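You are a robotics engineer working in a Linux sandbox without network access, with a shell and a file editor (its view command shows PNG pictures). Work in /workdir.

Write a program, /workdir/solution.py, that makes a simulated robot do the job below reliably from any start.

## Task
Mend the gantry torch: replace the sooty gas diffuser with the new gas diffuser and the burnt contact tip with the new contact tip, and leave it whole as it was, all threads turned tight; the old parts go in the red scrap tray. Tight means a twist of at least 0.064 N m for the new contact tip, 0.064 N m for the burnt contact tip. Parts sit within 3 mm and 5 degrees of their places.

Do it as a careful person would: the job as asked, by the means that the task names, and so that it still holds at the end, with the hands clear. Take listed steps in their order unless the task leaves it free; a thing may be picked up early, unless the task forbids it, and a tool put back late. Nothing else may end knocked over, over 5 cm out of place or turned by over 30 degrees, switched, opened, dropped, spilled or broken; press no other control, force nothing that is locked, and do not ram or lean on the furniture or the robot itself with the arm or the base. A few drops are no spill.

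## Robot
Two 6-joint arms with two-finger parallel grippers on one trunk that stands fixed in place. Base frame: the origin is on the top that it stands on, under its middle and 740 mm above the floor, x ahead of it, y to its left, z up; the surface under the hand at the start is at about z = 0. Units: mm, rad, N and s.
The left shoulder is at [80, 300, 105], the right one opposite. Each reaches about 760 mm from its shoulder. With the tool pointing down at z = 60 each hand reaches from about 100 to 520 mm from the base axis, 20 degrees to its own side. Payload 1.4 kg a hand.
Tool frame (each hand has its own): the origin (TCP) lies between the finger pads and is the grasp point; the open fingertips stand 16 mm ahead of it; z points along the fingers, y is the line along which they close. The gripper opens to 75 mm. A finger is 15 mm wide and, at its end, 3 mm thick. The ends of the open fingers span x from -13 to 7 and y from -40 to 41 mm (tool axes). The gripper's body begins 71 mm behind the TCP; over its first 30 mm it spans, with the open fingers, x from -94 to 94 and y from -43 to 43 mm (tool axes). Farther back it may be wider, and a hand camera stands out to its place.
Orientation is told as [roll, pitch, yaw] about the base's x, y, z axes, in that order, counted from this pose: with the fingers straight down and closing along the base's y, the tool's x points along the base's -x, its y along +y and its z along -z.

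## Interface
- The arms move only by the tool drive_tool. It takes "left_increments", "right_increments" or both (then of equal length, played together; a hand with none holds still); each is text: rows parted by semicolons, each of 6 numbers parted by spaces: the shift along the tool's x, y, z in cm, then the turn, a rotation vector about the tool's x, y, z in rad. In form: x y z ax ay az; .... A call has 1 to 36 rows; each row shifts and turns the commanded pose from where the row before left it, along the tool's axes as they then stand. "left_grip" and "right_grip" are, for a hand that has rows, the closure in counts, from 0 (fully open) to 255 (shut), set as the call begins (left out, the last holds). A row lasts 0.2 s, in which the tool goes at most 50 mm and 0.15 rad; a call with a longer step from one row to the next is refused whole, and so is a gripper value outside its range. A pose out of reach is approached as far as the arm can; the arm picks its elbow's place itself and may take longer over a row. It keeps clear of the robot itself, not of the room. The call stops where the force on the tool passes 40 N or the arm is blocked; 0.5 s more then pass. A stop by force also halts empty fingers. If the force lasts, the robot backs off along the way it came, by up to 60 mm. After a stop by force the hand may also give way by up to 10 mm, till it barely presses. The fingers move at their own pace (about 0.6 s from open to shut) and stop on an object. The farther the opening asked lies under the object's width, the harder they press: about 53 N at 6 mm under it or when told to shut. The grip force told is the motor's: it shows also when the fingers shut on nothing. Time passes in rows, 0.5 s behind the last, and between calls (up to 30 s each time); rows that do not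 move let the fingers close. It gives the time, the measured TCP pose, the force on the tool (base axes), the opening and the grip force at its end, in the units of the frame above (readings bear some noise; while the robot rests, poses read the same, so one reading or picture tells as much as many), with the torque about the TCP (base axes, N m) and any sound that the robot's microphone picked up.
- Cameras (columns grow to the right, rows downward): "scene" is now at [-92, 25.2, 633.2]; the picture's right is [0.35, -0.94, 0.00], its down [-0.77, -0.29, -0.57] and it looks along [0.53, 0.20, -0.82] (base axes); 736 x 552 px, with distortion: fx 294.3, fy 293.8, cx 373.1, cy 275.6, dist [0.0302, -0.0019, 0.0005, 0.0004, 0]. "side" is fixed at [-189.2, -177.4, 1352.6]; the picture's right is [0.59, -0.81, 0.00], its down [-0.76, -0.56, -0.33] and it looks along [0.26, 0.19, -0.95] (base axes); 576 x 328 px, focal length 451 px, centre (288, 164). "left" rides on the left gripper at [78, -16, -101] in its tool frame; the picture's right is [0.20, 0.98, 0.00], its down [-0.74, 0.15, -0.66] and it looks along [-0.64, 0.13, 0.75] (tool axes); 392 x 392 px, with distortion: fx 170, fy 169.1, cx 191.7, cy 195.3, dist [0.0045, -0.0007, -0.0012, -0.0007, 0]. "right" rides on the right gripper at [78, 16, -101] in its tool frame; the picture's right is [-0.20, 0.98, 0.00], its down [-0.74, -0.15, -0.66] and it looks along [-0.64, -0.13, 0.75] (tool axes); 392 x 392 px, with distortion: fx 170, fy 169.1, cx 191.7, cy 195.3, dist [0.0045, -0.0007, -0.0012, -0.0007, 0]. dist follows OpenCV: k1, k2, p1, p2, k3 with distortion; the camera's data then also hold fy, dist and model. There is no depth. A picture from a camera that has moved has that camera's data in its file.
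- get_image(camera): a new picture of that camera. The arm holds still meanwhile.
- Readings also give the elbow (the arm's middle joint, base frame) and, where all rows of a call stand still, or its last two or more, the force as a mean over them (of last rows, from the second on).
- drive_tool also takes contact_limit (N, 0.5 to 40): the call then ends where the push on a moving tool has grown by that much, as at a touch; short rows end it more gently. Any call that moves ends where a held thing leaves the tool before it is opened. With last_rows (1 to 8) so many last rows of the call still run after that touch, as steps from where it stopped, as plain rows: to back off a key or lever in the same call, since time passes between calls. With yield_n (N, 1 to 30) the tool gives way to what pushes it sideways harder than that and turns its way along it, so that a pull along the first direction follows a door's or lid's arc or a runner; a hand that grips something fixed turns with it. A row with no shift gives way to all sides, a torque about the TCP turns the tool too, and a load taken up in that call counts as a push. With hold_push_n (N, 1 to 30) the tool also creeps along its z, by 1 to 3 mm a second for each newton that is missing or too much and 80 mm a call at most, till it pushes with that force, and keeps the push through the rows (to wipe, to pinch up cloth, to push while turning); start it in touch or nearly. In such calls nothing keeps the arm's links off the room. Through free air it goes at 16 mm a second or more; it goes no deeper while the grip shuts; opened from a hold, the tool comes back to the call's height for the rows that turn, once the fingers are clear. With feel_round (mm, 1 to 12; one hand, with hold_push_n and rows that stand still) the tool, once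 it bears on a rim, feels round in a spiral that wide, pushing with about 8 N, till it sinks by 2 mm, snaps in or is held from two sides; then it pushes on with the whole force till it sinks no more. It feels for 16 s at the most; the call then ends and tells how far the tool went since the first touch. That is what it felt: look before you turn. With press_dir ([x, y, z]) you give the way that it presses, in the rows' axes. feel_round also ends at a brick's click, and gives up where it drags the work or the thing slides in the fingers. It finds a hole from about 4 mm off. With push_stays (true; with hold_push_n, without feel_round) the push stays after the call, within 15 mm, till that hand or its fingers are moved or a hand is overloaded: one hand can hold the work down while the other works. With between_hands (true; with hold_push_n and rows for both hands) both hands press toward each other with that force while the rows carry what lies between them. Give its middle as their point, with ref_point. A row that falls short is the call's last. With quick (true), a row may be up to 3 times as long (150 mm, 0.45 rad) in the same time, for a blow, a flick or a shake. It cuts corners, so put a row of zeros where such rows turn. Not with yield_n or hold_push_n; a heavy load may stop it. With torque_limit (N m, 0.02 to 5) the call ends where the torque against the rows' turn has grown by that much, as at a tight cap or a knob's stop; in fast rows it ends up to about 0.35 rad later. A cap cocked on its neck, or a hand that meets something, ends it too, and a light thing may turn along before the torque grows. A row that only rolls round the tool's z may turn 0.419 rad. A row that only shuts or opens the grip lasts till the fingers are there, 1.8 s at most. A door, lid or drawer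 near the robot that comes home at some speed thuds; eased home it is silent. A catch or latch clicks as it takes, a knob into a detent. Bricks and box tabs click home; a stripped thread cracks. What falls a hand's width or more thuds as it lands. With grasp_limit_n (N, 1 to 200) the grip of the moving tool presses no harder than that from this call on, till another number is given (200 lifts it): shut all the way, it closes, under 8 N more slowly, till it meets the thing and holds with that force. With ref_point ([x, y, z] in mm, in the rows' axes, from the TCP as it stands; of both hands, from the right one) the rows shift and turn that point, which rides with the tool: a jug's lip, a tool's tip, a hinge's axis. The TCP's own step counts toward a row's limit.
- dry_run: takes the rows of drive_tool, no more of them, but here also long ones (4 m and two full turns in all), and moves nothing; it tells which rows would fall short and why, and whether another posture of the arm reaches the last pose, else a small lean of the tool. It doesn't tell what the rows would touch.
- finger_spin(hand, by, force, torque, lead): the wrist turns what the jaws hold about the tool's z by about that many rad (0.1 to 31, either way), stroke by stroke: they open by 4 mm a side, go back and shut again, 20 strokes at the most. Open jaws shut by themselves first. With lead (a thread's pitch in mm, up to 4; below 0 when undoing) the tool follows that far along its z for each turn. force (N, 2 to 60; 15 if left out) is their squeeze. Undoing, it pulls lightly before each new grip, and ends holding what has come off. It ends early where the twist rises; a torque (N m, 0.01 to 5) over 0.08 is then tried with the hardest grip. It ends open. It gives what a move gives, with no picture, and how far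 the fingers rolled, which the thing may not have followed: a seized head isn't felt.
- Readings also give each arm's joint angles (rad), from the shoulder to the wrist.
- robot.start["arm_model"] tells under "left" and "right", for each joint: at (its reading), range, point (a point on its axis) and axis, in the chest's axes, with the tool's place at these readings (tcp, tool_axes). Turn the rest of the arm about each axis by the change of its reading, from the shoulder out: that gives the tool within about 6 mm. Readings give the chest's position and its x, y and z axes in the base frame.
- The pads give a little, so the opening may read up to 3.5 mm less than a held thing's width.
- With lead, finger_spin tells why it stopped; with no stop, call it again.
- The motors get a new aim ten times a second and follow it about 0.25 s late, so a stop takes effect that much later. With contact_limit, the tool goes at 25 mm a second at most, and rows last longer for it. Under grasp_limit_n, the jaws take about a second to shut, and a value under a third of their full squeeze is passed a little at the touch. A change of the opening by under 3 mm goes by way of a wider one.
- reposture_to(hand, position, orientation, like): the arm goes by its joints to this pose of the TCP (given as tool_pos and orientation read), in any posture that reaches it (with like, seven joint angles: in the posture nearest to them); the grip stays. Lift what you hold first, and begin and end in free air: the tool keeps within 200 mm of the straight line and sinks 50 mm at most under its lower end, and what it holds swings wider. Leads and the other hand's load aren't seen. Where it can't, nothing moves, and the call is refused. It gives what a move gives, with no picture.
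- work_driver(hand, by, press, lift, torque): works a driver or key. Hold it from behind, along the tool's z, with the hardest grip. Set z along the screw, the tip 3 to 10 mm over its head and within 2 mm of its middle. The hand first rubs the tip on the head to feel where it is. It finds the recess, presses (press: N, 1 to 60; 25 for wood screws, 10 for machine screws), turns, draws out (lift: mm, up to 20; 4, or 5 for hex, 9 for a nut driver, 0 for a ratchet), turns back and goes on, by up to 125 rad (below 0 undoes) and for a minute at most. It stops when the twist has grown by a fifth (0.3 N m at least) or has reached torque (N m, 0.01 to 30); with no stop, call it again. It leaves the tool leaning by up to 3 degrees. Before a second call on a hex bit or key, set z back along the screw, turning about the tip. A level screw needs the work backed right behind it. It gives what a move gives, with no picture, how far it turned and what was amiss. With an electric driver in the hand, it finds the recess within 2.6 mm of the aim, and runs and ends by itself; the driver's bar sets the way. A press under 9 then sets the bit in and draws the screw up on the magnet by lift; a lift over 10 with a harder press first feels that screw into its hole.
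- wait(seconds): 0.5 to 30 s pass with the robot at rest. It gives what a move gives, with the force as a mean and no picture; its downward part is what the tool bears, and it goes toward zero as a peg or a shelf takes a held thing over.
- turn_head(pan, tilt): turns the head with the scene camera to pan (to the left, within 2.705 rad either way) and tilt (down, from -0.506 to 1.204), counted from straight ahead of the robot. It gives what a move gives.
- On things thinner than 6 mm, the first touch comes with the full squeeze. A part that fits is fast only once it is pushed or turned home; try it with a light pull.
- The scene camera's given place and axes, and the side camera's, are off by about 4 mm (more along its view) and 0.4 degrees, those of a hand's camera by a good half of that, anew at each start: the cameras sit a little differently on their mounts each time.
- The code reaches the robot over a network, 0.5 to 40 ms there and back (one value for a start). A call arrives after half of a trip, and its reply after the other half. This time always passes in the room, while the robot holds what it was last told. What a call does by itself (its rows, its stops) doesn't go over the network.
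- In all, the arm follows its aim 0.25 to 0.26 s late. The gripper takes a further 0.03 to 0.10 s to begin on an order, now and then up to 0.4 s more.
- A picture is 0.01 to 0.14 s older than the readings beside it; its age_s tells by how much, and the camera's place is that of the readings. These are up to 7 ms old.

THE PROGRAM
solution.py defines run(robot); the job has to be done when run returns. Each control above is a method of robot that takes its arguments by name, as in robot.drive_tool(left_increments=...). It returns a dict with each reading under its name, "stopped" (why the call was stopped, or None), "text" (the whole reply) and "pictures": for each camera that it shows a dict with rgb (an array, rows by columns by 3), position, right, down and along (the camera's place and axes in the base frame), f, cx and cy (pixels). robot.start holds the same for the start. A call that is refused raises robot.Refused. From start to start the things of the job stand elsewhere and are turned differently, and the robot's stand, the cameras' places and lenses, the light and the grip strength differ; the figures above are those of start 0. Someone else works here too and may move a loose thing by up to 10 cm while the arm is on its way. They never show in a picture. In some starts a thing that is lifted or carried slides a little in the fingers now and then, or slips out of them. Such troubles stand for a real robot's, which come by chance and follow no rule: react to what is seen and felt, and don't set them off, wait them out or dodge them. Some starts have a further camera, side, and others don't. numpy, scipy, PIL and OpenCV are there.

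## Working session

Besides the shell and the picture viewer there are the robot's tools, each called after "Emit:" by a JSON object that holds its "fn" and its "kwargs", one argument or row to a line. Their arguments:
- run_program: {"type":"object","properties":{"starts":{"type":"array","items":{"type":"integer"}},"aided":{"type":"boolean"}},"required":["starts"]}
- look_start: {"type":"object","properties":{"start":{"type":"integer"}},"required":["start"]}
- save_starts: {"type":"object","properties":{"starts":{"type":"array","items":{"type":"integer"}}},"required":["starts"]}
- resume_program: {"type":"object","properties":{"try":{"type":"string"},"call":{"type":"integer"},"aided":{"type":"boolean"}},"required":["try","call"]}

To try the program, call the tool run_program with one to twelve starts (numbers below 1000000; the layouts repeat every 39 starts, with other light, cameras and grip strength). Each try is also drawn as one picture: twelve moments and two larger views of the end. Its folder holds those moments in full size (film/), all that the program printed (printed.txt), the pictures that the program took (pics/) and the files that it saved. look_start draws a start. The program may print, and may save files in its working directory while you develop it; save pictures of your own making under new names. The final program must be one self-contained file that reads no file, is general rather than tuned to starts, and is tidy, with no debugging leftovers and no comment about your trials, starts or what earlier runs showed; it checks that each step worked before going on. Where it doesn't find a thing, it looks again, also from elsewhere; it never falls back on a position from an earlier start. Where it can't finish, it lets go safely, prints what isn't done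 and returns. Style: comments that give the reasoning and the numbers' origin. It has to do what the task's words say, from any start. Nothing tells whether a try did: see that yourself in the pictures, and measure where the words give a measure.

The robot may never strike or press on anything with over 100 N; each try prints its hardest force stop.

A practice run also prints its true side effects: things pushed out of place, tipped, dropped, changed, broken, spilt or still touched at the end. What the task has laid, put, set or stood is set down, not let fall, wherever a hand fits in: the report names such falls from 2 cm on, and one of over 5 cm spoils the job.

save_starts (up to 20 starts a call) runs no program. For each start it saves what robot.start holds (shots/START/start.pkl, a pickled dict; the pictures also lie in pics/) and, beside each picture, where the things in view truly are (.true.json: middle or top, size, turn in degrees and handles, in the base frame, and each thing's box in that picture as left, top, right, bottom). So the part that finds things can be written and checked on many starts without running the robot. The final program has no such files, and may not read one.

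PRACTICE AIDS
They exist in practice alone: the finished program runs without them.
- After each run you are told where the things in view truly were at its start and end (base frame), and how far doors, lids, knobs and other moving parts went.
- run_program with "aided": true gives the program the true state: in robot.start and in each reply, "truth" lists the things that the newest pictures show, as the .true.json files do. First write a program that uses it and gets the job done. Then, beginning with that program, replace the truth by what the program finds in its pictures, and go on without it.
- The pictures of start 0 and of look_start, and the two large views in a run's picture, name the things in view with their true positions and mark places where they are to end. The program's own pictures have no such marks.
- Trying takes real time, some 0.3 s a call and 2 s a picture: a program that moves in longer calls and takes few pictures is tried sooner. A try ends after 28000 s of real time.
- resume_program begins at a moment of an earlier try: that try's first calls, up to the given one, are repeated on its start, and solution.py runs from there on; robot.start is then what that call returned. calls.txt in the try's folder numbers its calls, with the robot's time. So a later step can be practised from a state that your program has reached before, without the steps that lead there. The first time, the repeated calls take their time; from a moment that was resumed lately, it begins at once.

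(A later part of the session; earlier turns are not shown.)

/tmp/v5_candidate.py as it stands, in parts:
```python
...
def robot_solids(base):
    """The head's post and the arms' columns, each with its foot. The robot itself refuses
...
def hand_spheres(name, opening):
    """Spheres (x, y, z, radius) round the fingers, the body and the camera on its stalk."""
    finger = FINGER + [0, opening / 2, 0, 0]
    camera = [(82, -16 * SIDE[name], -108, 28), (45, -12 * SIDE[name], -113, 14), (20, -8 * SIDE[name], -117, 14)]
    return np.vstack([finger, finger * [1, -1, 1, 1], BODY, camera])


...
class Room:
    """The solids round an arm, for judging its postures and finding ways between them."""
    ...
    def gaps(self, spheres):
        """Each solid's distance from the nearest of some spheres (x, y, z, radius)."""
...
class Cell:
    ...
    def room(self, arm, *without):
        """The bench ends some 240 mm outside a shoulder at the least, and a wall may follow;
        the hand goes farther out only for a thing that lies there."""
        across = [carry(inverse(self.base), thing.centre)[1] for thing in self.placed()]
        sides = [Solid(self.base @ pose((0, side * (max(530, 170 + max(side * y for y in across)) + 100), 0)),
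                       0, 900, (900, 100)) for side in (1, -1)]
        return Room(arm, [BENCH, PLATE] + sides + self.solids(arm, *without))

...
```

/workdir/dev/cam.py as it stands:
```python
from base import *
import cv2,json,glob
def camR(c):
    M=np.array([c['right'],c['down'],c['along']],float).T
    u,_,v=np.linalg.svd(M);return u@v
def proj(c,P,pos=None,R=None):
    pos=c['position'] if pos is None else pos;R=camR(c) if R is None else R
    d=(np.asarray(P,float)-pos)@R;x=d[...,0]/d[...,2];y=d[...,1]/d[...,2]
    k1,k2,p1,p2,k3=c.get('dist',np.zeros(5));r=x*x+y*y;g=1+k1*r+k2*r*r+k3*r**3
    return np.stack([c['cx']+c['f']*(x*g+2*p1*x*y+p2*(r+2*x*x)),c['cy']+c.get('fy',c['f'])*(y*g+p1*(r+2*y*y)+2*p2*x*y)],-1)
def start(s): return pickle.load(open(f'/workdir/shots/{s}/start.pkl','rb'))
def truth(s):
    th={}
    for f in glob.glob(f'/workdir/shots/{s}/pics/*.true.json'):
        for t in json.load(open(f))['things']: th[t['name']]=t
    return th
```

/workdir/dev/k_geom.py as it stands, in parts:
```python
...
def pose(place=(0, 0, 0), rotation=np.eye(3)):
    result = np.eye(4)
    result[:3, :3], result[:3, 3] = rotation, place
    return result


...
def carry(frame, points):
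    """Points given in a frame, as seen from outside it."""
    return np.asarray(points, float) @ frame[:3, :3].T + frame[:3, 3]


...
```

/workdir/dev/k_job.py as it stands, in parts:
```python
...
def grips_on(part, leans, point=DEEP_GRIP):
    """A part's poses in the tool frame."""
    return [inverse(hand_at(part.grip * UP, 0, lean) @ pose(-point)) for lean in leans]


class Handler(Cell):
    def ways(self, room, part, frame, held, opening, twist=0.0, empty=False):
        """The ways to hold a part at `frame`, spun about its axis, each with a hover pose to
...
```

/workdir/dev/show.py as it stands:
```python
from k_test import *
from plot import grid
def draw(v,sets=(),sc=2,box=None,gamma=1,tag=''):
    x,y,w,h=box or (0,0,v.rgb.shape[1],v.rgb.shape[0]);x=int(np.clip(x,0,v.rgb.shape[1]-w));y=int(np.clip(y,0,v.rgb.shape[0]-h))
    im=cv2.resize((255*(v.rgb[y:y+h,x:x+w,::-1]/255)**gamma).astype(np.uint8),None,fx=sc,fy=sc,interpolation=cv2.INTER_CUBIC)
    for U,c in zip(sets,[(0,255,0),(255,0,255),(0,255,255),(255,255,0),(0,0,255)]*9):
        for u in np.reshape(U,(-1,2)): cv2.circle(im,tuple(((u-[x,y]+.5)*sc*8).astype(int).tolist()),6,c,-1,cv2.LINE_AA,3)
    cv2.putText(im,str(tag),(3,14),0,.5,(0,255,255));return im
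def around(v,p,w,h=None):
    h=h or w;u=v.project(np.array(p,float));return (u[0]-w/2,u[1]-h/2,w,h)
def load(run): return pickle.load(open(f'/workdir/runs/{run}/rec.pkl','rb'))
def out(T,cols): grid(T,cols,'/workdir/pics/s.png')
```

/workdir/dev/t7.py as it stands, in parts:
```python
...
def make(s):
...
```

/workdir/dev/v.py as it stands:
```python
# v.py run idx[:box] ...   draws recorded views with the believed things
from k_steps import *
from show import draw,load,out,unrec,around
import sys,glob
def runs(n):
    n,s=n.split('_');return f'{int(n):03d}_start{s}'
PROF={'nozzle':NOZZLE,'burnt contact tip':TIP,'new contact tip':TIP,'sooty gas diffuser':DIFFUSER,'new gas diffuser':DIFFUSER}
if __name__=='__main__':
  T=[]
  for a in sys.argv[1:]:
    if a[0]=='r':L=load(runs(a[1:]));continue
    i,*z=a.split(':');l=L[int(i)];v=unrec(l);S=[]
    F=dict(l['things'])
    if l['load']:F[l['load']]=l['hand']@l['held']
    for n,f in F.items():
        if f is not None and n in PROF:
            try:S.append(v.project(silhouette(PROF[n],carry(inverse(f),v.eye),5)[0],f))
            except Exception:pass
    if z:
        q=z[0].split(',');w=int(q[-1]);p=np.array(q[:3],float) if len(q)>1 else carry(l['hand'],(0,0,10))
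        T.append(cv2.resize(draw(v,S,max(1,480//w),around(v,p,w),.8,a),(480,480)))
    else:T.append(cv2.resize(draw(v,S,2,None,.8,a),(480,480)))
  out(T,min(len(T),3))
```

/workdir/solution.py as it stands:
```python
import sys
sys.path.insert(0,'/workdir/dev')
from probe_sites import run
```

Emit:
{"fn": "run_program", "kwargs": {
  "starts": [196,203,160,165,166,167],
  "aided": true
}}

```text
start 196: the program ran to its end; ended at 1151 s after 555 calls; force stops 1, the hardest at 43 N; side effects: none; picture: runs/056_start196/film.png
truly, at the start (base frame, mm): new gas diffuser middle [172.0, -250.0, 10.0], turned -123.0 degrees; new contact tip middle [305.0, -321.0, 6.0], turned -100.0 degrees; long copper nozzle middle [230.0, -90.0, 103.0], turned -90.0 degrees; burnt contact tip middle [230.0, -90.0, 117.0], turned -90.0 degrees; scrap top [220.0, 210.0, 4.0], turned -90.0 degrees; leaflet middle [454.0, -131.0, 133.0], turned -100.0 degrees; red scrap tray middle [220.0, 210.0, 16.0], turned -90.0 degrees
truly, at the end (base frame, mm): new gas diffuser middle [230.0, -90.0, 89.0], turned -48.0 degrees; new contact tip middle [230.0, -90.0, 117.0], turned -75.0 degrees; long copper nozzle middle [230.0, -90.0, 103.0], turned -89.0 degrees; sooty gas diffuser middle [222.0, 243.0, 14.0], turned -105.0 degrees; burnt contact tip middle [225.0, 179.0, 27.0], turned -106.0 degrees; scrap top [220.0, 210.0, 4.0], turned -90.0 degrees; red scrap tray middle [220.0, 210.0, 16.0], turned -90.0 degrees; leaflet middle [454.0, -131.0, 133.0], turned -100.0 degrees
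Trouble in the step 'take the nozzle off': INJECTED in take_nozzle_off>put_aside>set_down>let_go
Trouble in the step 'fit the new gas diffuser': INJECTED in fit_diffuser>fetch>pick_up>move
Trouble in the step 'fit the new gas diffuser': INJECTED in fit_diffuser>slide_on>leave_mounted>let_go
Trouble in the step 'fit the new gas diffuser': INJECTED: diffuser forgotten
Trouble in the step 'screw the new contact tip in tight': INJECTED with the tip in the thread
Trouble in the step 'screw the new contact tip in tight': the right arm stopped: stopped in row 13 (right hand): the force on the tool passed its limit at 43 N (the readings are from after the stop); the commanded pose is now the measured one
Trouble in the step 'screw the new contact tip in tight': the new contact tip is no longer there
Trouble in the step 'screw the new contact tip in tight': the new contact tip is no longer there
Trouble in the step 'put the nozzle back on': INJECTED in fit_nozzle>slide_on>leave_mounted>let_go
The torch is mended.
calls 555 pics 64 time 1151.1 cpu 25

start 203: the program ran to its end; ended at 1097 s after 524 calls; force stops 0; side effects: none; picture: runs/056_start203/film.png
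truly, at the start (base frame, mm): new gas diffuser middle [223.0, -197.0, 10.0], turned 116.0 degrees; new contact tip middle [354.0, -201.0, 6.0], turned 83.0 degrees; long copper nozzle middle [280.0, 10.0, 103.0], turned -90.0 degrees; burnt contact tip middle [280.0, 10.0, 117.0], turned -90.0 degrees; scrap top [270.0, 310.0, 4.0], turned -90.0 degrees; red scrap tray middle [270.0, 310.0, 16.0], turned -90.0 degrees; leaflet middle [497.0, 66.0, 133.0], turned -78.0 degrees
truly, at the end (base frame, mm): new gas diffuser middle [280.0, 10.0, 89.0], turned 88.0 degrees; new contact tip middle [280.0, 10.0, 117.0], turned 120.0 degrees; long copper nozzle middle [280.0, 10.0, 103.0], turned -91.0 degrees; sooty gas diffuser middle [272.0, 282.0, 14.0], turned -29.0 degrees; burnt contact tip middle [273.0, 341.0, 27.0], turned 30.0 degrees; scrap top [271.0, 310.0, 4.0], turned -90.0 degrees; red scrap tray middle [271.0, 310.0, 16.0], turned -90.0 degrees
Trouble in the step 'take the nozzle off': INJECTED in take_nozzle_off>put_aside>set_down>let_go
Trouble in the step 'fit the new gas diffuser': INJECTED in fit_diffuser>fetch>pick_up>move
Trouble in the step 'fit the new gas diffuser': INJECTED in fit_diffuser>slide_on>leave_mounted>let_go
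Trouble in the step 'fit the new gas diffuser': INJECTED: diffuser forgotten
Trouble in the step 'screw the new contact tip in tight': INJECTED with the tip in the thread
Trouble in the step 'screw the new contact tip in tight': the right arm stopped: stopped in row 9 (right hand): the held thing left the tool; the commanded pose is now the measured one
Trouble in the step 'screw the new contact tip in tight': the new contact tip is no longer there
Trouble in the step 'put the nozzle back on': INJECTED in fit_nozzle>slide_on>leave_mounted>let_go
The torch is mended.
calls 524 pics 61 time 1096.9 cpu 23

start 160: the program ran to its end; ended at 478 s after 393 calls; force stops 0; side effects: none; picture: runs/056_start160/film.png
truly, at the start (base frame, mm): new gas diffuser middle [200.0, -356.0, 10.0], turned -46.0 degrees; new contact tip middle [169.0, -131.0, 6.0], turned -56.0 degrees; long copper nozzle middle [280.0, -140.0, 103.0], turned -90.0 degrees; scrap top [270.0, 160.0, 4.0], turned -90.0 degrees; red scrap tray middle [270.0, 160.0, 16.0], turned -90.0 degrees; leaflet middle [464.0, -97.0, 133.0], turned -94.0 degrees
truly, at the end (base frame, mm): new gas diffuser middle [131.0, -393.0, 10.0], turned -42.0 degrees; new contact tip middle [169.0, -131.0, 6.0], turned -56.0 degrees; long copper nozzle middle [154.0, 25.0, 38.0], turned -91.0 degrees; sooty gas diffuser middle [269.0, 156.0, 14.0], turned -60.0 degrees; burnt contact tip middle [269.0, 128.0, 27.0], turned 0.0 degrees; scrap top [270.0, 160.0, 4.0], turned -90.0 degrees; red scrap tray middle [270.0, 160.0, 16.0], turned -90.0 degrees; leaflet middle [464.0, -97.0, 133.0], turned -94.0 degrees
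Trouble in the step 'take the nozzle off': INJECTED in take_nozzle_off>put_aside>set_down>let_go
Trouble in the step 'fit the new gas diffuser': no hand gets at the new gas diffuser
Trouble in the step 'fit the new gas diffuser': no hand gets at the new gas diffuser
Trouble in the step 'fit the new gas diffuser': no hand gets at the new gas diffuser
Trouble in the step 'fit the new gas diffuser': no hand gets at the new gas diffuser
Trouble in the step 'fit the new gas diffuser': no hand gets at the new gas diffuser
Trouble in the step 'fit the new gas diffuser': no hand gets at the new gas diffuser
Not done: fit the new gas diffuser; screw the new contact tip in tight; put the nozzle back on; check the scrap and take the hands clear
calls 393 pics 30 time 477.9 cpu 22

start 165: the program ran to its end; ended at 1120 s after 533 calls; force stops 1, the hardest at 42 N; side effects: none; picture: runs/056_start165/film.png
truly, at the start (base frame, mm): new gas diffuser middle [112.0, -119.0, 10.0], turned -53.0 degrees; new contact tip middle [290.0, -189.0, 23.0], turned -83.0 degrees; long copper nozzle middle [280.0, -40.0, 103.0], turned -90.0 degrees; scrap top [270.0, 260.0, 4.0], turned -90.0 degrees; red scrap tray middle [270.0, 260.0, 16.0], turned -90.0 degrees; leaflet middle [512.0, 71.0, 133.0], turned -75.0 degrees
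truly, at the end (base frame, mm): new gas diffuser middle [280.0, -40.0, 89.0], turned -109.0 degrees; new contact tip middle [280.0, -40.0, 117.0], turned -107.0 degrees; long copper nozzle middle [280.0, -40.0, 103.0], turned -90.0 degrees; sooty gas diffuser middle [274.0, 290.0, 14.0], turned -75.0 degrees; burnt contact tip middle [268.0, 234.0, 27.0], turned 3.0 degrees; scrap top [275.0, 259.0, 4.0], turned -90.0 degrees; red scrap tray middle [275.0, 259.0, 16.0], turned -90.0 degrees
Trouble in the step 'take the nozzle off': INJECTED in take_nozzle_off>put_aside>set_down>let_go
Trouble in the step 'fit the new gas diffuser': INJECTED in fit_diffuser>fetch>pick_up>move
Trouble in the step 'fit the new gas diffuser': INJECTED in fit_diffuser>slide_on>leave_mounted>let_go
Trouble in the step 'fit the new gas diffuser': INJECTED: diffuser forgotten
Trouble in the step 'screw the new contact tip in tight': INJECTED with the tip in the thread
Trouble in the step 'screw the new contact tip in tight': the right arm stopped: stopped in row 10 (right hand): the force on the tool passed its limit at 42 N (the readings are from after the stop); the commanded pose is now the measured one
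Trouble in the step 'screw the new contact tip in tight': the new contact tip is no longer there
Trouble in the step 'screw the new contact tip in tight': the new contact tip is no longer there
Trouble in the step 'put the nozzle back on': INJECTED in fit_nozzle>slide_on>leave_mounted>let_go
The torch is mended.
calls 533 pics 62 time 1120.1 cpu 22

start 166: the program ran to its end; ended at 1329 s after 674 calls; force stops 1, the hardest at 42 N; side effects: none; picture: runs/056_start166/film.png
truly, at the start (base frame, mm): new gas diffuser middle [346.0, 76.0, 10.0], turned 73.0 degrees; new contact tip middle [256.0, -132.0, 23.0], turned 15.0 degrees; long copper nozzle middle [280.0, -40.0, 103.0], turned -90.0 degrees; burnt contact tip middle [280.0, -40.0, 117.0], turned -90.0 degrees; scrap top [270.0, 260.0, 4.0], turned -90.0 degrees; red scrap tray middle [270.0, 260.0, 16.0], turned -90.0 degrees; leaflet middle [520.0, 88.0, 133.0], turned -93.0 degrees
truly, at the end (base frame, mm): new gas diffuser middle [280.0, -40.0, 89.0], turned 133.0 degrees; new contact tip middle [280.0, -40.0, 117.0], turned 30.0 degrees; long copper nozzle middle [280.0, -40.0, 103.0], turned -89.0 degrees; sooty gas diffuser middle [271.0, 294.0, 14.0], turned -89.0 degrees; burnt contact tip middle [265.0, 235.0, 27.0], turned -15.0 degrees; scrap top [270.0, 260.0, 4.0], turned -90.0 degrees; red scrap tray middle [270.0, 260.0, 16.0], turned -90.0 degrees
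Trouble in the step 'take the nozzle off': INJECTED in take_nozzle_off>put_aside>set_down>let_go
Trouble in the step 'fit the new gas diffuser': INJECTED in fit_diffuser>fetch>pick_up>move
Trouble in the step 'fit the new gas diffuser': the left hand does not get to its place
Trouble in the step 'fit the new gas diffuser': the left hand does not get to its place
Trouble in the step 'fit the new gas diffuser': INJECTED in fit_diffuser>slide_on>leave_mounted>let_go
Trouble in the step 'fit the new gas diffuser': INJECTED: diffuser forgotten
Trouble in the step 'screw the new contact tip in tight': INJECTED with the tip in the thread
Trouble in the step 'screw the new contact tip in tight': the right arm stopped: stopped in row 10 (right hand): the force on the tool passed its limit at 42 N (the readings are from after the stop); the commanded pose is now the measured one
Trouble in the step 'screw the new contact tip in tight': the new contact tip is no longer there
Trouble in the step 'put the nozzle back on': INJECTED in fit_nozzle>slide_on>leave_mounted>let_go
The torch is mended.
calls 674 pics 70 time 1328.1 cpu 24

start 167: the program ran to its end; ended at 1115 s after 530 calls; force stops 0; side effects: none; picture: runs/056_start167/film.png
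truly, at the start (base frame, mm): new gas diffuser middle [147.0, 128.0, 10.0], turned 130.0 degrees; new contact tip middle [188.0, 23.0, 31.0], turned 29.0 degrees; long copper nozzle middle [230.0, 60.0, 103.0], turned -90.0 degrees; scrap top [220.0, 360.0, 4.0], turned -90.0 degrees; red scrap tray middle [220.0, 360.0, 16.0], turned -90.0 degrees; leaflet middle [432.0, 59.0, 133.0], turned -79.0 degrees
truly, at the end (base frame, mm): new gas diffuser middle [230.0, 60.0, 89.0], turned 103.0 degrees; new contact tip middle [230.0, 60.0, 117.0], turned 63.0 degrees; long copper nozzle middle [230.0, 60.0, 103.0], turned -89.0 degrees; sooty gas diffuser middle [216.0, 384.0, 14.0], turned 59.0 degrees; burnt contact tip middle [219.0, 364.0, 27.0], turned 82.0 degrees; scrap top [220.0, 360.0, 4.0], turned -90.0 degrees; red scrap tray middle [220.0, 360.0, 16.0], turned -90.0 degrees; leaflet middle [432.0, 59.0, 133.0], turned -79.0 degrees
Trouble in the step 'take the nozzle off': INJECTED in take_nozzle_off>put_aside>set_down>let_go
Trouble in the step 'put the sooty gas diffuser in the scrap tray': the sooty gas diffuser is not seen in the tray
Trouble in the step 'fit the new gas diffuser': INJECTED in fit_diffuser>fetch>pick_up>move
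Trouble in the step 'fit the new gas diffuser': INJECTED in fit_diffuser>slide_on>leave_mounted>let_go
Trouble in the step 'fit the new gas diffuser': INJECTED: diffuser forgotten
Trouble in the step 'screw the new contact tip in tight': INJECTED with the tip in the thread
Trouble in the step 'screw the new contact tip in tight': the left arm stopped: stopped in row 8 (left hand): the held thing left the tool; the commanded pose is now the measured one
Trouble in the step 'screw the new contact tip in tight': the new contact tip is no longer there
Trouble in the step 'put the nozzle back on': INJECTED in fit_nozzle>slide_on>leave_mounted>let_go
The torch is mended.
calls 530 pics 62 time 1114.3 cpu 22
```

```bash
cd /workdir && cp dev/solution_v4.py solution.py; cd runs; awk '/fit_diffuser ====/{f=1} f' 056_start160/log.txt | grep -v "sees scrap\|sees tip rack\|sees burnt\|sees sooty\|sees nozzle\|sees new con" | cut -c1-200 | head -44; grep "sees new gas" 056_start160/log.txt | cut -c1-100 | head -10
```

```text
 192  427 fit_diffuser ========
 196  439 sees new gas diffuser [ -79.1 -217.1   10. ] up fit1.03 err [ 0.9 -1.1  0. ]
 196  439 survey #23
 199  446 approach new gas diffuser cost14 op38 arc0 r [ -80.1 -221.7   98.9] h44 l0.29 o37.8
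 200  446 sight_torch #24 True r [ -80.8 -221.1   98.6] h44 l0.29 o37.8 sd0.7
 200  446 sees new gas diffuser [-149.4 -254.3   10. ] up fit0.95 err [-0.4 -1.3  0. ]
 200  446 TROUBLE the new gas diffuser lies otherwise than it seemed
 203  452    dry: right hand would fall short: row 14, 15, 16, 17, 18 (row 14: the arm would meet the robot's body; short by 13.0 mm and 0.0 rad; no clear posture reach
 204  452    dry: right hand would fall short: row 22, 23, 24 (row 22: the arm would meet the robot's body; short by 4.0 mm and 0.0 rad; no clear posture reaches the la
 205  452    dry: right hand would fall short: row 28, 29, 30, 31, 32 (row 28: the arm would meet the robot's body; short by 19.0 mm and 0.0 rad; no clear posture reach
 206  452    dry: right hand would fall short: row 21, 22, 23 (row 21: the arm would meet the robot's body; short by 3.0 mm and 0.0 rad; no clear posture reaches the la
 207  452    dry: right hand would fall short: row 18, 20, 21, 22 (row 18: the arm would meet the robot's body; short by 11.0 mm and 0.0 rad; no clear posture reaches t
 208  452    dry: right hand would fall short: row 32, 33, 34, 35, 36 (row 32: the arm would meet the robot's body; short by 17.0 mm and 0.0 rad; no clear posture reach
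 209  452    dry: right hand would fall short: row 23, 24, 25, 26, 27 (row 23: the arm would meet the robot's body; short by 14.0 mm and 0.0 rad; no clear posture reach
 210  452    dry: right hand would fall short: row 24, 25, 26, 27, 28 (row 24: the arm would meet the robot's body; short by 10.0 mm and 0.0 rad; no clear posture reach
 211  452    dry: right hand would fall short: row 32, 33, 34, 35, 36 (row 32: the arm would meet the robot's body; short by 26.0 mm and 0.0 rad; no clear posture reach
 212  452    dry: right hand would fall short: row 30, 31, 32, 33, 34 (row 30: the arm would meet the robot's body; short by 15.0 mm and 0.0 rad; no clear posture reach
 213  452    dry: right hand would fall short: row 16, 17, 18, 19, 20 (row 16: the arm would meet the robot's body; short by 16.0 mm and 0.0 rad; no clear posture reach
 214  452    dry: right hand would fall short: row 25, 27, 28 (row 25: the arm would meet the robot's body; short by 5.0 mm and 0.0 rad; another posture of the arm reac
 215  452    dry: right hand would fall short: row 22, 23, 24, 25, 26 (row 22: the arm would meet the robot's body; short by 12.0 mm and 0.0 rad; no clear posture reach
 216  452    dry: right hand would fall short: row 28, 29, 30, 31, 32 (row 28: the arm would meet the robot's body; short by 13.0 mm and 0.0 rad; no clear posture reach
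 217  452    dry: right hand would fall short: row 21, 23, 24, 25 (row 21: the arm would meet the robot's body; short by 6.0 mm and 0.0 rad; no clear posture reaches th
 218  452    dry: right hand would fall short: row 14, 15, 16, 17, 18 (row 14: the arm would meet the robot's body; short by 13.0 mm and 0.0 rad; no clear posture reach
 219  452    dry: right hand would fall short: row 23, 24 (row 23: the arm would meet the robot's body; short by 5.0 mm and 0.0 rad; no clear posture reaches the last p
 220  452    dry: right hand would fall short: row 28, 29, 30, 31, 32 (row 28: the arm would meet the robot's body; short by 19.0 mm and 0.0 rad; no clear posture reach
 221  452    dry: right hand would fall short: row 22, 23 (row 22: the arm would meet the robot's body; short by 5.0 mm and 0.0 rad; no clear posture reaches the last p
 222  452    dry: right hand would fall short: row 18, 19, 20, 21, 22 (row 18: the arm would meet the robot's body; short by 11.0 mm and 0.0 rad; no clear posture reach
 223  452    dry: right hand would fall short: row 32, 33, 34, 35, 36 (row 32: the arm would meet the robot's body; short by 17.0 mm and 0.0 rad; no clear posture reach
 224  452    dry: right hand would fall short: row 23, 24, 25, 26, 27 (row 23: the arm would meet the robot's body; short by 14.0 mm and 0.0 rad; no clear posture reach
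 225  452    dry: right hand would fall short: row 24, 25, 26, 27, 28 (row 24: the arm would meet the robot's body; short by 10.0 mm and 0.0 rad; no clear posture reach
 226  452    dry: right hand would fall short: row 32, 33, 34, 35, 36 (row 32: the arm would meet the robot's body; short by 26.0 mm and 0.0 rad; no clear posture reach
 227  452    dry: right hand would fall short: row 30, 31, 32, 33, 34 (row 30: the arm would meet the robot's body; short by 15.0 mm and 0.0 rad; no clear posture reach
 228  452    dry: right hand would fall short: row 16, 17, 18, 19, 20 (row 16: the arm would meet the robot's body; short by 16.0 mm and 0.0 rad; no clear posture reach
 229  452    dry: right hand would fall short: row 25, 26, 27, 28, 29 (row 25: the arm would meet the robot's body; short by 5.0 mm and 0.0 rad; no clear posture reache
 230  452    dry: right hand would fall short: row 22, 23, 24, 25, 26 (row 22: the arm would meet the robot's body; short by 12.0 mm and 0.0 rad; no clear posture reach
 231  452    dry: right hand would fall short: row 28, 29, 30, 31, 32 (row 28: the arm would meet the robot's body; short by 13.0 mm and 0.0 rad; no clear posture reach
 232  452    dry: right hand would fall short: row 21, 22, 23, 24, 25 (row 21: the arm would meet the robot's body; short by 6.0 mm and 0.0 rad; no clear posture reache
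 232  452 TROUBLE no hand gets at the new gas diffuser
 232  452 recover ========
 233  456 fit_diffuser ========
 234  456 sees new gas diffuser NO (true [-149. -253.   10.])
 234  456 survey #25
 235  456    dry: right hand would fall short: row 14, 15, 16, 17, 18 (row 14: the arm would meet the robot's body; short by 14.0 mm and 0.0 rad; no clear posture reach
 236  456    dry: right hand would fall short: row 22, 23, 24 (row 22: the arm would meet the robot's body; short by 4.0 mm and 0.0 rad; no clear posture reaches the la
   8   13 sees new gas diffuser [ -78.9 -217.2   10. ] up fit0.95 err [ 1.1 -1.2  0. ]
  33   72 sees new gas diffuser [ -78.9 -217.1   10. ] up fit1.03 err [ 1.1 -1.1  0. ]
  56  118 sees new gas diffuser [ -78.8 -217.2   10. ] up fit1.03 err [ 1.2 -1.2  0. ]
  57  118 sees new gas diffuser [ -78.9 -217.    10. ] up fit1.03 err [ 1.1 -1.   0. ]
 174  392 sees new gas diffuser [ -78.8 -217.    10. ] up fit1.03 err [ 1.2 -1.   0. ]
 196  439 sees new gas diffuser [ -79.1 -217.1   10. ] up fit1.03 err [ 0.9 -1.1  0. ]
 200  446 sees new gas diffuser [-149.4 -254.3   10. ] up fit0.95 err [-0.4 -1.3  0. ]
 234  456 sees new gas diffuser NO (true [-149. -253.   10.])
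 266  460 sees new gas diffuser NO (true [-149. -253.   10.])
 298  465 sees new gas diffuser NO (true [-149. -253.   10.])
```

```bash
cd /workdir/runs; awk '/fit_diffuser ====/{f=1} /fit_tip ====/{f=0} f' 056_start166/log.txt | grep -v "sees scrap\|sees tip rack\|sees burnt\|sees sooty\|sees nozzle\|sees new con" | cut -c1-240 | head -80; echo; awk '/======== sooty/{f=1} /fit_diffuser ====/{f=0} f' 056_start167/log.txt | cut -c1-200; grep -h "share_seen" 056*/log.txt | cut -c11- | sort | uniq -c
```

```text
 310  615 fit_diffuser ========
 313  619 sees new gas diffuser [ 65.2 116.1  10. ] up fit1.03 err [-0.8  0.1  0. ]
 313  619 survey #26
 316  627 approach new gas diffuser cost12 op38 arc0 l [ 61.4 115.4  90.1] h-29 l0.28 o38.2
 317  627 sight_torch #27 True l [ 61.4 115.3  89.9] h-29 l0.27 o38.2 sd0.1
 317  627 sees new gas diffuser [ 65.8 116.4  10. ] up fit1.03 err [-0.2  0.4  0. ]
 319  629 sight_torch #28 True l [ 60.9 116.4  44.2] h-30 l0.27 o38.2 sd0.1
 319  629 sees new gas diffuser [ 65.7 116.4  10. ] up fit1.03 err [-0.3  0.4  0. ]
 320  632 TROUBLE INJECTED in fit_diffuser>fetch>pick_up>move
 320  632 recover ========
 325  642 fit_diffuser ========
 326  642 sees new gas diffuser [ 65.7 116.2  10. ] up fit1.03 err [-0.3  0.2  0. ]
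 326  642 survey #29
 328  648 approach new gas diffuser cost13 op38 arc0 l [ 63.4 114.6  95.5] h-44 l0.29 o38.2
 329  648 sight_torch #30 True l [ 63.  114.7  95.1] h-44 l0.29 o38.2 sd0.1
 329  648 sees new gas diffuser [ 65.5 116.   10. ] up fit1.03 err [-0.5  0.   0. ]
 331  651 sight_torch #31 True l [ 59.7 120.   42.5] h-45 l0.26 o38.2 sd0.1
 331  651 sees new gas diffuser [ 66.1 116.3  10. ] up fit0.88 err [ 0.1  0.3 -0. ]
 340  665 TROUBLE the left hand does not get to its place
 340  665 settle [ 7.  -3.4 -5.3] [ 6.9 -3.5 -5.5] [ 7.3 -3.  -5.5] [ 7.2 -3.2 -5.6] [ 7.2 -3.  -5.4] [ 7.3 -2.9 -5.5] [ 7.7 -2.4 -5.4] [ 6.2 -3.5 -5.8] [ 6.6 -3.1 -5.5]
 340  665 recover ========
 345  675 fit_diffuser ========
 346  675 sees new gas diffuser [ 65.7 116.2  10. ] up fit1.03 err [-0.3  0.2  0. ]
 346  675 survey #32
 348  682 approach new gas diffuser cost17 op38 arc0 l [ 63.8 117.3  96.2] h-60 l0.28 o38.1
 349  682 sight_torch #33 True l [ 64.  117.7  96.1] h-60 l0.28 o38.1 sd0.1
 349  682 sees new gas diffuser [ 65.5 116.3  10. ] up fit1.03 err [-0.5  0.3  0. ]
 351  684 sight_torch #34 True l [ 60.9 120.3  43.2] h-59 l0.27 o38.1 sd0.1
 351  684 sees new gas diffuser [ 65.9 115.6  10. ] up fit1.03 err [-0.1 -0.4 -0. ]
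 360  699 TROUBLE the left hand does not get to its place
 360  699 settle [ 5.1 -2.4 -5.4] [ 5.3 -2.4 -5.6] [ 5.3 -2.5 -5.6] [ 5.3 -2.6 -5.3] [ 5.2 -2.4 -5.5] [ 5.1 -2.6 -5.6] [ 4.5 -2.9 -5.8] [ 4.  -3.3 -5.7] [ 4.3 -2.9 -5.9]
 360  699 recover ========
 365  709 fit_diffuser ========
 366  709 sees new gas diffuser [ 65.3 116.1  10. ] up fit1.03 err [-0.7  0.1  0. ]
 366  709 survey #35
 369  721 approach new gas diffuser cost18 op38 arc0 r [ 51.1 120.3  99. ] h-14 l0.29 o39.9
 370  721 sight_torch #36 True r [ 51.  120.2  98.3] h-14 l0.29 o39.9 sd0.1
 370  721 sees new gas diffuser [ 65.5 116.2  10. ] up fit1.03 err [-0.5  0.2  0. ]
 372  723 sight_torch #37 True r [ 61.1 116.4  45.2] h-15 l0.28 o39.9 sd0.1
 372  723 sees new gas diffuser [ 66.1 116.2  10. ] up fit1.03 err [0.1 0.2 0. ]
 377  733 shut_on r [ 63.  116.6  19.7] h-14 l0.27 o19.3 F[0.3 0.1 0.4]
 378  736 lift r [ 51.  119.5  88.4] h-14 l0.27 o19.3
 381  741 sight_torch #38 True r [ -2.   -2.9 146.2] h44 l0.28 o19.3 sd0.2 load err [ 0.2  0.2 -0.5]
 381  741 measure_load [ 0.2 -0.   1.2  0.   0.   0. ] 24 -> err [0.3 0.3 0.7]
 381  741 bring r [ -2.   -2.9 146.2] h44 l0.28 o19.3 goal [ 0.  0. 79.]
 383  743 sight_torch #39 True r [ -1.7  -1.2 125.2] h45 l0.28 o19.3 sd0.2 load err [0.6 0.1 0.7]
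 390  754 settle [-0.6 -1.1 -0.7] [ 0.5  0.7 -0.6] [ 0.1  0.9 -0.7] [-0.4 -1.3 -1. ] [1.4 0.1 1.3] [0.3 0.8 1.2] [-0.1  0.9  1. ] [0.3 0.4 1. ]
 398  767 foot_height [-0.4  1.  94.3] F[-0.1  0.8  1.4]
 398  767 foot_height [-0.4  1.  94.3] F[-0.1  0.8  1.4]
 399  769 foot_height [ 1.  -0.3 79.8] F[-0.7 -0.5  1.4]
 399  769 let_go r [-1.4 -2.6 98.3] h44 l0.28 o19.3 foot [ 1.  -0.3 79.8] F[-0.7 -0.5  1.4]
 400  771 TROUBLE INJECTED in fit_diffuser>slide_on>leave_mounted>let_go
 400  771 recover ========
 406  783 fit_diffuser ========
 407  783 survey #40
 410  790 sight_torch #41 True r [-52.9 -47.4 169.6] h45 l0.31 o31.1 sd0.3
 410  790 share_seen new gas diffuser 0.76
 410  790 check_on_torch 0.76
 410  790 TROUBLE INJECTED: diffuser forgotten
 410  790 recover ========
 413  798 fit_diffuser ========
 413  798 search new gas diffuser
 414  798 sees new gas diffuser NO (true [ 0.  0. 89.])
 414  798 survey #42
 417  805 sight_torch #43 True r [-34.6 -59.1 175.8] h59 l0.32 o31.1 sd0.3
 417  805 share_seen new gas diffuser 0.71
 422  818 sight_torch #44 True r [-35.  -58.1 173.3] h60 l0.32 o31.1 sd0.3
 422  818 share_seen new gas diffuser 0.76
 422  818 check_on_torch 0.76

 183  404 scrap ======== sooty gas diffuser
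 186  407 sees scrap tray [ -7.9 303.   16. ] up fit1.01 err [2.1 3.  0. ]
 186  407 sees tip rack [  30.5 -220.4    8. ] up fit0.99 err False
 186  407 sees new contact tip [-43.5 -37.7  30.5] up fit0.74 err [-1.5 -0.7 -0.5]
 186  407 sees new gas diffuser [-82.1  68.9  10. ] up fit1.03 err [0.9 0.9 0. ]
 186  407 sees nozzle [  53.1 -116.3   38. ] up fit0.99 err [-0.9 -0.3  0. ]
 186  407 sees burnt contact tip [-10.1 304.1  26.5] up fit0.70 err [ 0.9  0.1 -0.5]
 186  407 survey #19
 189  417 approach sooty gas diffuser cost14 op38 arc0 l [ -1.1  -0.9 149.2] h-60 l0.28 o37.9
 190  417 sight_torch #20 True l [ -1.1  -0.6 149.5] h-59 l0.28 o37.9 sd0.2
 192  423 shut_on l [-2.2  2.  99.5] h-60 l0.28 o19.4 F[ 0.  -1.  -0.2]
 193  425 lift l [ -0.5   2.5 147.7] h-59 l0.28 o19.4
 197  434 sight_torch #21 False l [ -9.9 327.7 101.3] h74 l0.28 o19.4 sd4.3 load err [-0.  -3.6  0.8]
 197  434 measure_load [ 0.3 -0.1  1.2  0.   0.  -0. ] 31 -> err [ 0.1 -3.3  2. ]
 197  434 bring l [ -9.9 327.7 101.3] h74 l0.28 o19.4 goal [ -7.9 333.    4. ]
 197  434 sees scrap tray [ -9.9 291.6  16. ] up fit1.05 err [ 0.1 -8.4  0. ]
 200  437 sight_torch #22 False l [-10.9 317.4  97.6] h89 l0.27 o19.4 sd4.1 load err [ 0.1 -3.5  2.2]
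 200  437 measure_load [ 0.2 -0.  -0.1  0.   0.  -0. ] 32 -> err [ 0.1 -3.3  2.1]
 200  437 bring l [-10.9 317.4  97.6] h89 l0.27 o19.4 goal [ -9.9 321.6   4. ]
 200  437 sees scrap tray [ -9.4 298.3  16. ] up fit1.03 err [ 0.6 -1.7  0. ]
 202  442 let_go l [-13.2 316.5  25.5] h90 l0.28 o19.4 foot [-13.2 319.8   6.1] F[0.1 0.1 4.5]
 206  447 sight_torch #23 False l [-12.  316.6 103.1] h90 l0.28 o33.1 sd4.1
 206  447 TROUBLE the sooty gas diffuser is not seen in the tray
 206  447 recover ========
 209  454 scrap ======== sooty gas diffuser
 209  454 search sooty gas diffuser
 210  454 sees scrap tray [ -7.7 303.1  16. ] up fit1.01 err [2.3 3.1 0. ]
 210  454 sees tip rack [  30.5 -220.4    8. ] up fit0.99 err False
 210  454 sees new contact tip [-43.5 -37.7  30.5] up fit0.75 err [-1.5 -0.7 -0.5]
 210  454 sees new gas diffuser [-82.1  68.9  10. ] up fit1.03 err [0.9 0.9 0. ]
 210  454 sees nozzle [  53.2 -116.3   38. ] up fit0.99 err [-0.8 -0.3  0. ]
 210  454 sees burnt contact tip NO (true [-11. 304.  27.])
 210  454 sees sooty gas diffuser [-12.8 322.3  14. ] up fit0.77 err [ 1.2 -1.7  0. ]
 210  454 survey #24
 529 1114 scrap ======== sooty gas diffuser
 530 1114 sees scrap tray [ -7.8 303.1  16. ] up fit1.01 err [2.2 3.1 0. ]
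 530 1114 sees tip rack [  30.4 -220.5    8. ] up fit0.99 err False
 530 1114 sees burnt contact tip [-10.5 304.4  26.5] up fit0.73 err [ 0.5  0.4 -0.5]
 530 1114 sees sooty gas diffuser [-12.7 322.4  14. ] up fit0.85 err [ 1.3 -1.6  0. ]
 530 1114 survey #61
 530 1114 rest_lead right [ -6.2 -19.3 -17.5  -5.7  -3.6  -5.3] [ 4.3  6.9  2.6 10.   6.7  3.1]
 530 1114 rest_lead left [ -3.  -15.8  -7.9 -11.7  -4.  -10.9] [16.8  5.2 13.2  3.4  1.6  1.3]
      1 share_seen new contact tip 0.38
      1 share_seen new contact tip 0.71
      1 share_seen new contact tip 0.92
      1 share_seen new contact tip 0.93
      1 share_seen new contact tip 0.94
      1 share_seen new contact tip 0.96
      4 share_seen new contact tip 0.97
      1 share_seen new contact tip 0.98
      1 share_seen new gas diffuser 0.68
      1 share_seen new gas diffuser 0.70
      1 share_seen new gas diffuser 0.71
      1 share_seen new gas diffuser 0.72
      1 share_seen new gas diffuser 0.73
      1 share_seen new gas diffuser 0.74
      3 share_seen new gas diffuser 0.75
      4 share_seen new gas diffuser 0.76
      1 share_seen new gas diffuser 0.79
      1 share_seen new gas diffuser 0.80
```

```bash
cd /workdir/dev; ls -la ../runs/056_start166 ../runs/056_start166/film; ls ../runs/056_start166/pics | head -80 | tr '\n' ' '; python3 v.py r56_166 28 31 34 29
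```

```text
../runs/056_start166:
total 46308
drwxr-xr-x   4 agent agent     4096 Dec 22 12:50 .
drwxr-xr-x 259 agent agent    12288 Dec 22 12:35 ..
-rw-r--r--   1 agent agent    15213 Jan  1  1970 calls.txt
drwxr-xr-x   2 agent agent     4096 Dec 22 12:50 film
-rw-r--r--   1 agent agent  1315642 Jan  1  1970 film.png
-rw-r--r--   1 agent agent    27901 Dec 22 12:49 log.txt
drwxr-xr-x   2 agent agent     4096 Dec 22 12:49 pics
-rw-r--r--   1 agent agent     1136 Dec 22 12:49 printed.txt
-rw-r--r--   1 agent agent 46017676 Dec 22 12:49 rec.pkl
-rw-r--r--   1 agent agent       73 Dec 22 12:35 solution.py

../runs/056_start166/film:
total 2852
drwxr-xr-x 2 agent agent   4096 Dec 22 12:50 .
drwxr-xr-x 4 agent agent   4096 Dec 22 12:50 ..
-rw-r--r-- 1 agent agent 253854 Jan  1  1970 00_0s.png
-rw-r--r-- 1 agent agent 240682 Jan  1  1970 01_52s.png
-rw-r--r-- 1 agent agent 241689 Jan  1  1970 02_120s.png
-rw-r--r-- 1 agent agent 236505 Jan  1  1970 03_177s.png
-rw-r--r-- 1 agent agent 237068 Jan  1  1970 04_275s.png
-rw-r--r-- 1 agent agent 236728 Jan  1  1970 05_425s.png
-rw-r--r-- 1 agent agent 243806 Jan  1  1970 06_619s.png
-rw-r--r-- 1 agent agent 240852 Jan  1  1970 07_747s.png
-rw-r--r-- 1 agent agent 239870 Jan  1  1970 08_870s.png
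-rw-r--r-- 1 agent agent 240120 Jan  1  1970 09_1010s.png
-rw-r--r-- 1 agent agent 240857 Jan  1  1970 10_1266s.png
-rw-r--r-- 1 agent agent 242924 Jan  1  1970 11_1329s.png
000_left.json 000_left.png 000_right.json 000_right.png 000_scene.json 000_scene.png 000_side.json 000_side.png 010_scene.json 010_scene.png 014_right.json 014_right.png 018_right.json 018_right.png 023_right.json 023_right.png 031_left.json 031_left.png 035_left.json 035_left.png 039_left.json 039_left.png 043_scene.json 043_scene.png 048_right.json 048_right.png 058_right.json 058_right.png 062_right.json 062_right.png 075_scene.json 075_scene.png 076_scene.json 076_scene.png 081_left.json 081_left.png 115_left.json 115_left.png 149_left.json 149_left.png 189_left.json 189_left.png 226_left.json 226_left.png 269_left.json 269_left.png 312_left.json 312_left.png 324_left.json 324_left.png 330_left.json 330_left.png 333_scene.json 333_scene.png 337_left.json 337_left.png 347_left.json 347_left.png 354_left.json 354_left.png 357_scene.json 357_scene.png 361_left.json 361_left.png 363_left.json 363_left.png 370_scene.json 370_scene.png 373_left.json 373_left.png 375_left.json 375_left.png 390_scene.json 390_scene.png 393_left.json 393_left.png 395_left.json 395_left.png 410_scene.json 410_scene.png 
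```

View /workdir/runs/056_start166/film.png

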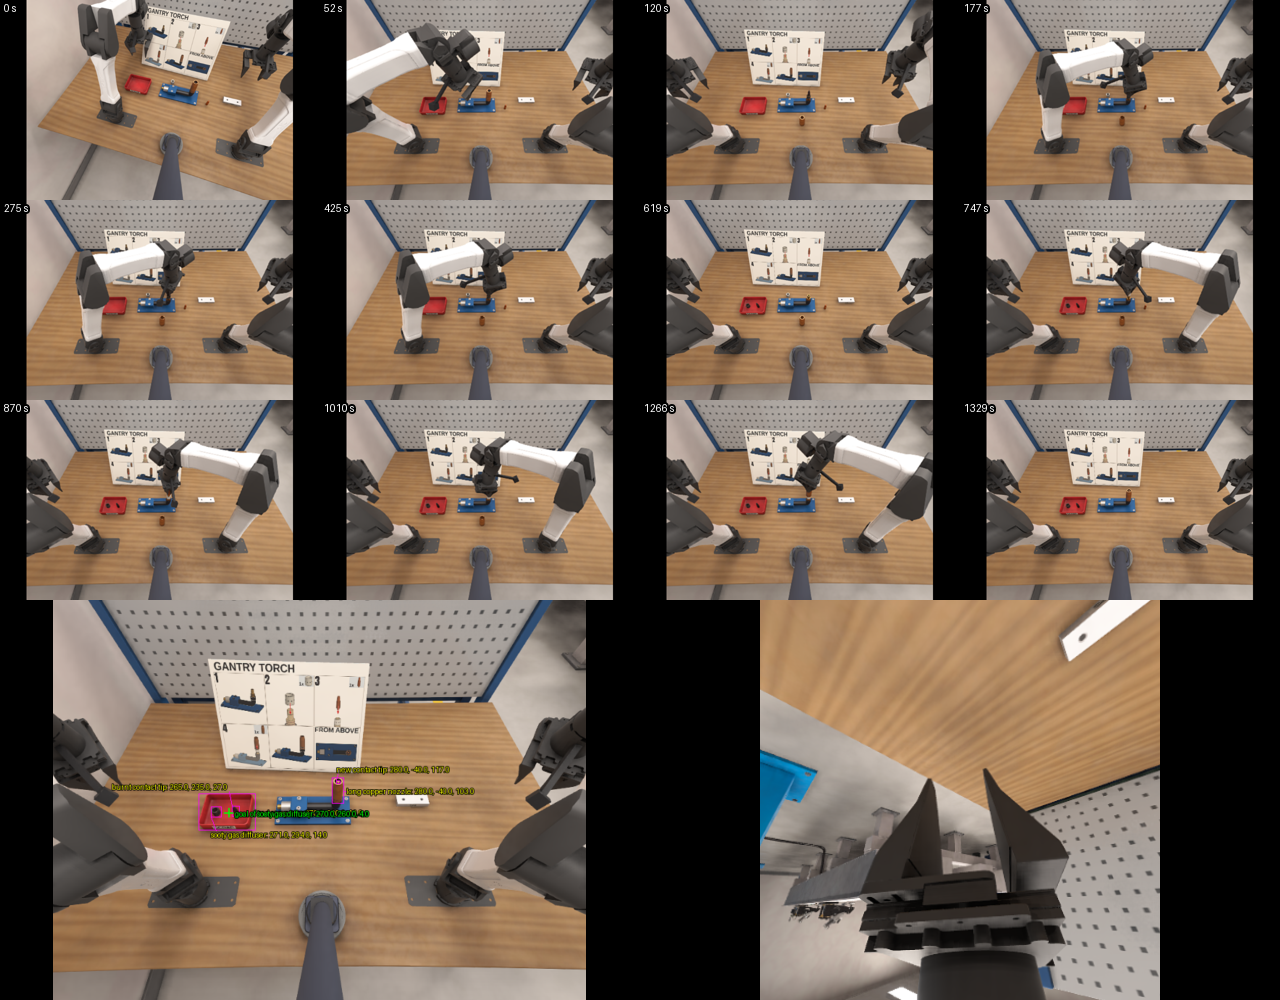

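```bash
cd /workdir/dev; cat k_geom.py | sed -n 60,155p; cat > t34.py <<'EOF'
from t7 import *
j=make(4);j.nozzle.mounted=False;j.nozzle.frame=pose((-126,165,0))
for p in j.old_tip,j.old_diffuser:p.frame=None;p.mounted=False
p=j.new_diffuser;p.frame=pose((-149,-253,0));a=j.arms[0];room=j.room(a,p)
col=Room(a,[robot_solids(j.base)[4],robot_solids(j.base)[6]])
for lean in (-.5,-.3,-.15,0,.15,.28,.42,.56,.7,.85,1.0,1.2):
  for op in 29,:
    held=grips_on(p,[lean])[0]
    W=j.ways(room,p,p.frame,held,op)
    print(lean,op,' '.join('h%d:c%d,g%d/%d'%(np.degrees(w.spin),w.cost,*col.gaps(np.c_[carry(w.hand,hand_spheres('right',op)[:,:3]),hand_spheres('right',op)[:,3]])) for w in W))
EOF
python3 t34.py
```

```text
def step_of(frame):
    return np.r_[frame[:3, 3], turn_of(frame[:3, :3])]


def raised(frame, height):
    return pose(UP * height) @ frame


def spun(frame, centre, angle):
    """A frame turned about the vertical through a point."""
    return pose(centre) @ pose(rotation=turn(UP * angle)) @ pose(-np.asarray(centre)) @ frame


def along(place, axis):
    """The pose of a round part from its foot and its axis."""
    swing = np.cross(UP, axis)
    swing = unit(swing) if norm(swing) > 1e-6 else AHEAD
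    return pose(place, turn(swing * np.arccos(np.clip(axis[2], -1, 1))))


def blend(start, end, share):
    step = step_of(inverse(start) @ end)
    return start @ nudge(step * share)


def wrapped(angle, period=2 * np.pi):
    return (angle + period / 2) % period - period / 2


FINGERS_DOWN = np.diag([-1.0, 1.0, -1.0])


def hand_at(place, heading, lean):
    """A tool pose with level jaws whose fingers lean from straight down toward a heading."""
    return pose(place, turn(UP * heading) @ turn(-LEFTWARD * lean) @ FINGERS_DOWN)


def heading_of(hand):
    return np.arctan2(-hand[0, 1], hand[1, 1])


# ---------------------------------------------------------------------------
# The arms' kinematics; lengths from the robot's arm_model. Joints: base yaw,
# shoulder, elbow, wrist pitch, wrist side swing, roll.
# ---------------------------------------------------------------------------

SIDE = {"left": 1, "right": -1}
UPPER_ARM, FOREARM, FOREARM_BEND = 264.0, np.hypot(245, 60), np.arctan2(60, 245)
WRIST_LINK = 74.0
WRIST_TO_TCP = np.array([-44, 0, -166.3])
LINKS = [(0, 0, 0), (20, 0, 0), (0, 0, UPPER_ARM), (245, 0, 60), (0, 0, -WRIST_LINK), (0, 0, 0)]
JOINT_AXES = [UP, LEFTWARD, LEFTWARD, LEFTWARD, AHEAD, UP]
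JOINT_ZERO = np.array([0, 0, np.pi / 2, np.pi / 2, 0, 0])


def forward(angles):
    """Tool pose, and a point and the axis of each joint, from the arm's shoulder."""
    place, rotation, points, axes = np.zeros(3), np.eye(3), [], []
    for link, axis, angle in zip(LINKS, JOINT_AXES, angles - JOINT_ZERO):
        place = place + rotation @ link
        points.append(place)
        axes.append(rotation @ axis)
        rotation = rotation @ turn(axis * angle)
    tool = pose(place + rotation @ WRIST_TO_TCP, rotation @ FINGERS_DOWN)
    return tool, np.array(points), np.array(axes)


def backward(tool):
    """The elbow-up joint angles of a tool pose; None where it is too far."""
    flange = tool[:3, :3] @ FINGERS_DOWN
    wrist = tool[:3, 3] - flange @ WRIST_TO_TCP
    yaw = np.arctan2(wrist[1], wrist[0])
    local = turn(-UP * yaw) @ flange
    pitch = np.arctan2(local[0, 2], local[2, 2])
    out = np.hypot(wrist[0], wrist[1]) - LINKS[1][0] + WRIST_LINK * np.sin(pitch)
    high = wrist[2] + WRIST_LINK * np.cos(pitch)
    cosine = (out**2 + high**2 - UPPER_ARM**2 - FOREARM**2) / (2 * UPPER_ARM * FOREARM)
    if abs(cosine) > 1:
        return None
    bend = np.arccos(cosine)
    shoulder = np.arctan2(out, high) - np.arctan2(FOREARM * np.sin(bend), UPPER_ARM + FOREARM * cosine)
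    elbow = bend + FOREARM_BEND
    return np.array([yaw, shoulder, elbow, pitch + np.pi - shoulder - elbow,
                     -np.arcsin(local[1, 2]), np.arctan2(local[1, 0], local[1, 1])])


def weight_torques(angles):
    """Roughly what the arm's weight puts on each joint (N m). Only its course matters:
    how far it bends each joint is measured."""
    tool, points, axes = forward(angles)
    centres = [(points[1] + points[2]) / 2, (points[2] + points[3]) / 2,
               (points[3] + points[4]) / 2, points[4], points[4] + 70 * tool[:3, 2]]
    masses = np.array([1.5, 1.0, 0.45, 0.4, 0.7])
    borne = masses * (np.arange(6)[:, None] <= np.arange(1, 6))
    moments = borne @ centres - borne.sum(1)[:, None] * points
    return dot(np.cross(moments, -9.81e-3 * UP), axes)
-0.5 29 h29:c8,g20/15 h45:c11,g21/13 h14:c13,g16/18 h0:c16,g14/22 h-14:c17,g13/18 h-29:c18,g15/15 h-165:c49,g5/7 h59:c50,g5/12
-0.3 29 h29:c6,g24/15 h14:c19,g12/18 h45:c21,g15/13 h-150:c24,g16/10 h0:c42,g1/22 h-165:c55,g4/11 h59:c55,g4/12
-0.15 29 h29:c10,g22/16 h-135:c16,g22/11 h14:c17,g14/19 h-150:c28,g13/12 h45:c28,g12/13 h-165:c51,g5/14 h59:c52,g5/12
0 29 h-105:c2,g29/12 h-119:c8,g23/12 h14:c12,g19/20 h-135:c19,g17/13 h29:c19,g16/16 h-150:c31,g12/14 h45:c31,g11/14 h-90:c33,g7/13 h-165:c55,g4/16 h59:c55,g3/13
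0.15 29 h-105:c13,g20/13 h-119:c21,g15/12 h14:c21,g15/20 h-135:c27,g13/13 h29:c27,g13/17 h-150:c29,g13/15 h45:c29,g13/14 h-90:c38,g7/13 h-165:c51,g5/18 h59:c51,g5/13 h0:c53,g2/24
0.28 29 h29:c31,g12/17 h-105:c31,g11/13 h-135:c31,g12/14 h-150:c32,g12/16 h45:c32,g11/14 h14:c34,g10/20 h-119:c34,g10/13 h-90:c36,g9/13 h0:c42,g7/24
0.42 29 h29:c32,g12/17 h-135:c32,g12/14 h-150:c36,g12/16 h14:c47,g6/20 h-119:c47,g6/13 h-90:c56,g3/13 h0:c56,g3/24 h-105:c56,g2/13
0.56 29 h29:c40,g12/16 h-135:c40,g12/14 h14:c56,g4/19 h-119:c56,g4/13
0.7 29 h14:c65,g4/18 h-119:c66,g4/13
0.85 29 
1.0 29 
1.2 29 
```

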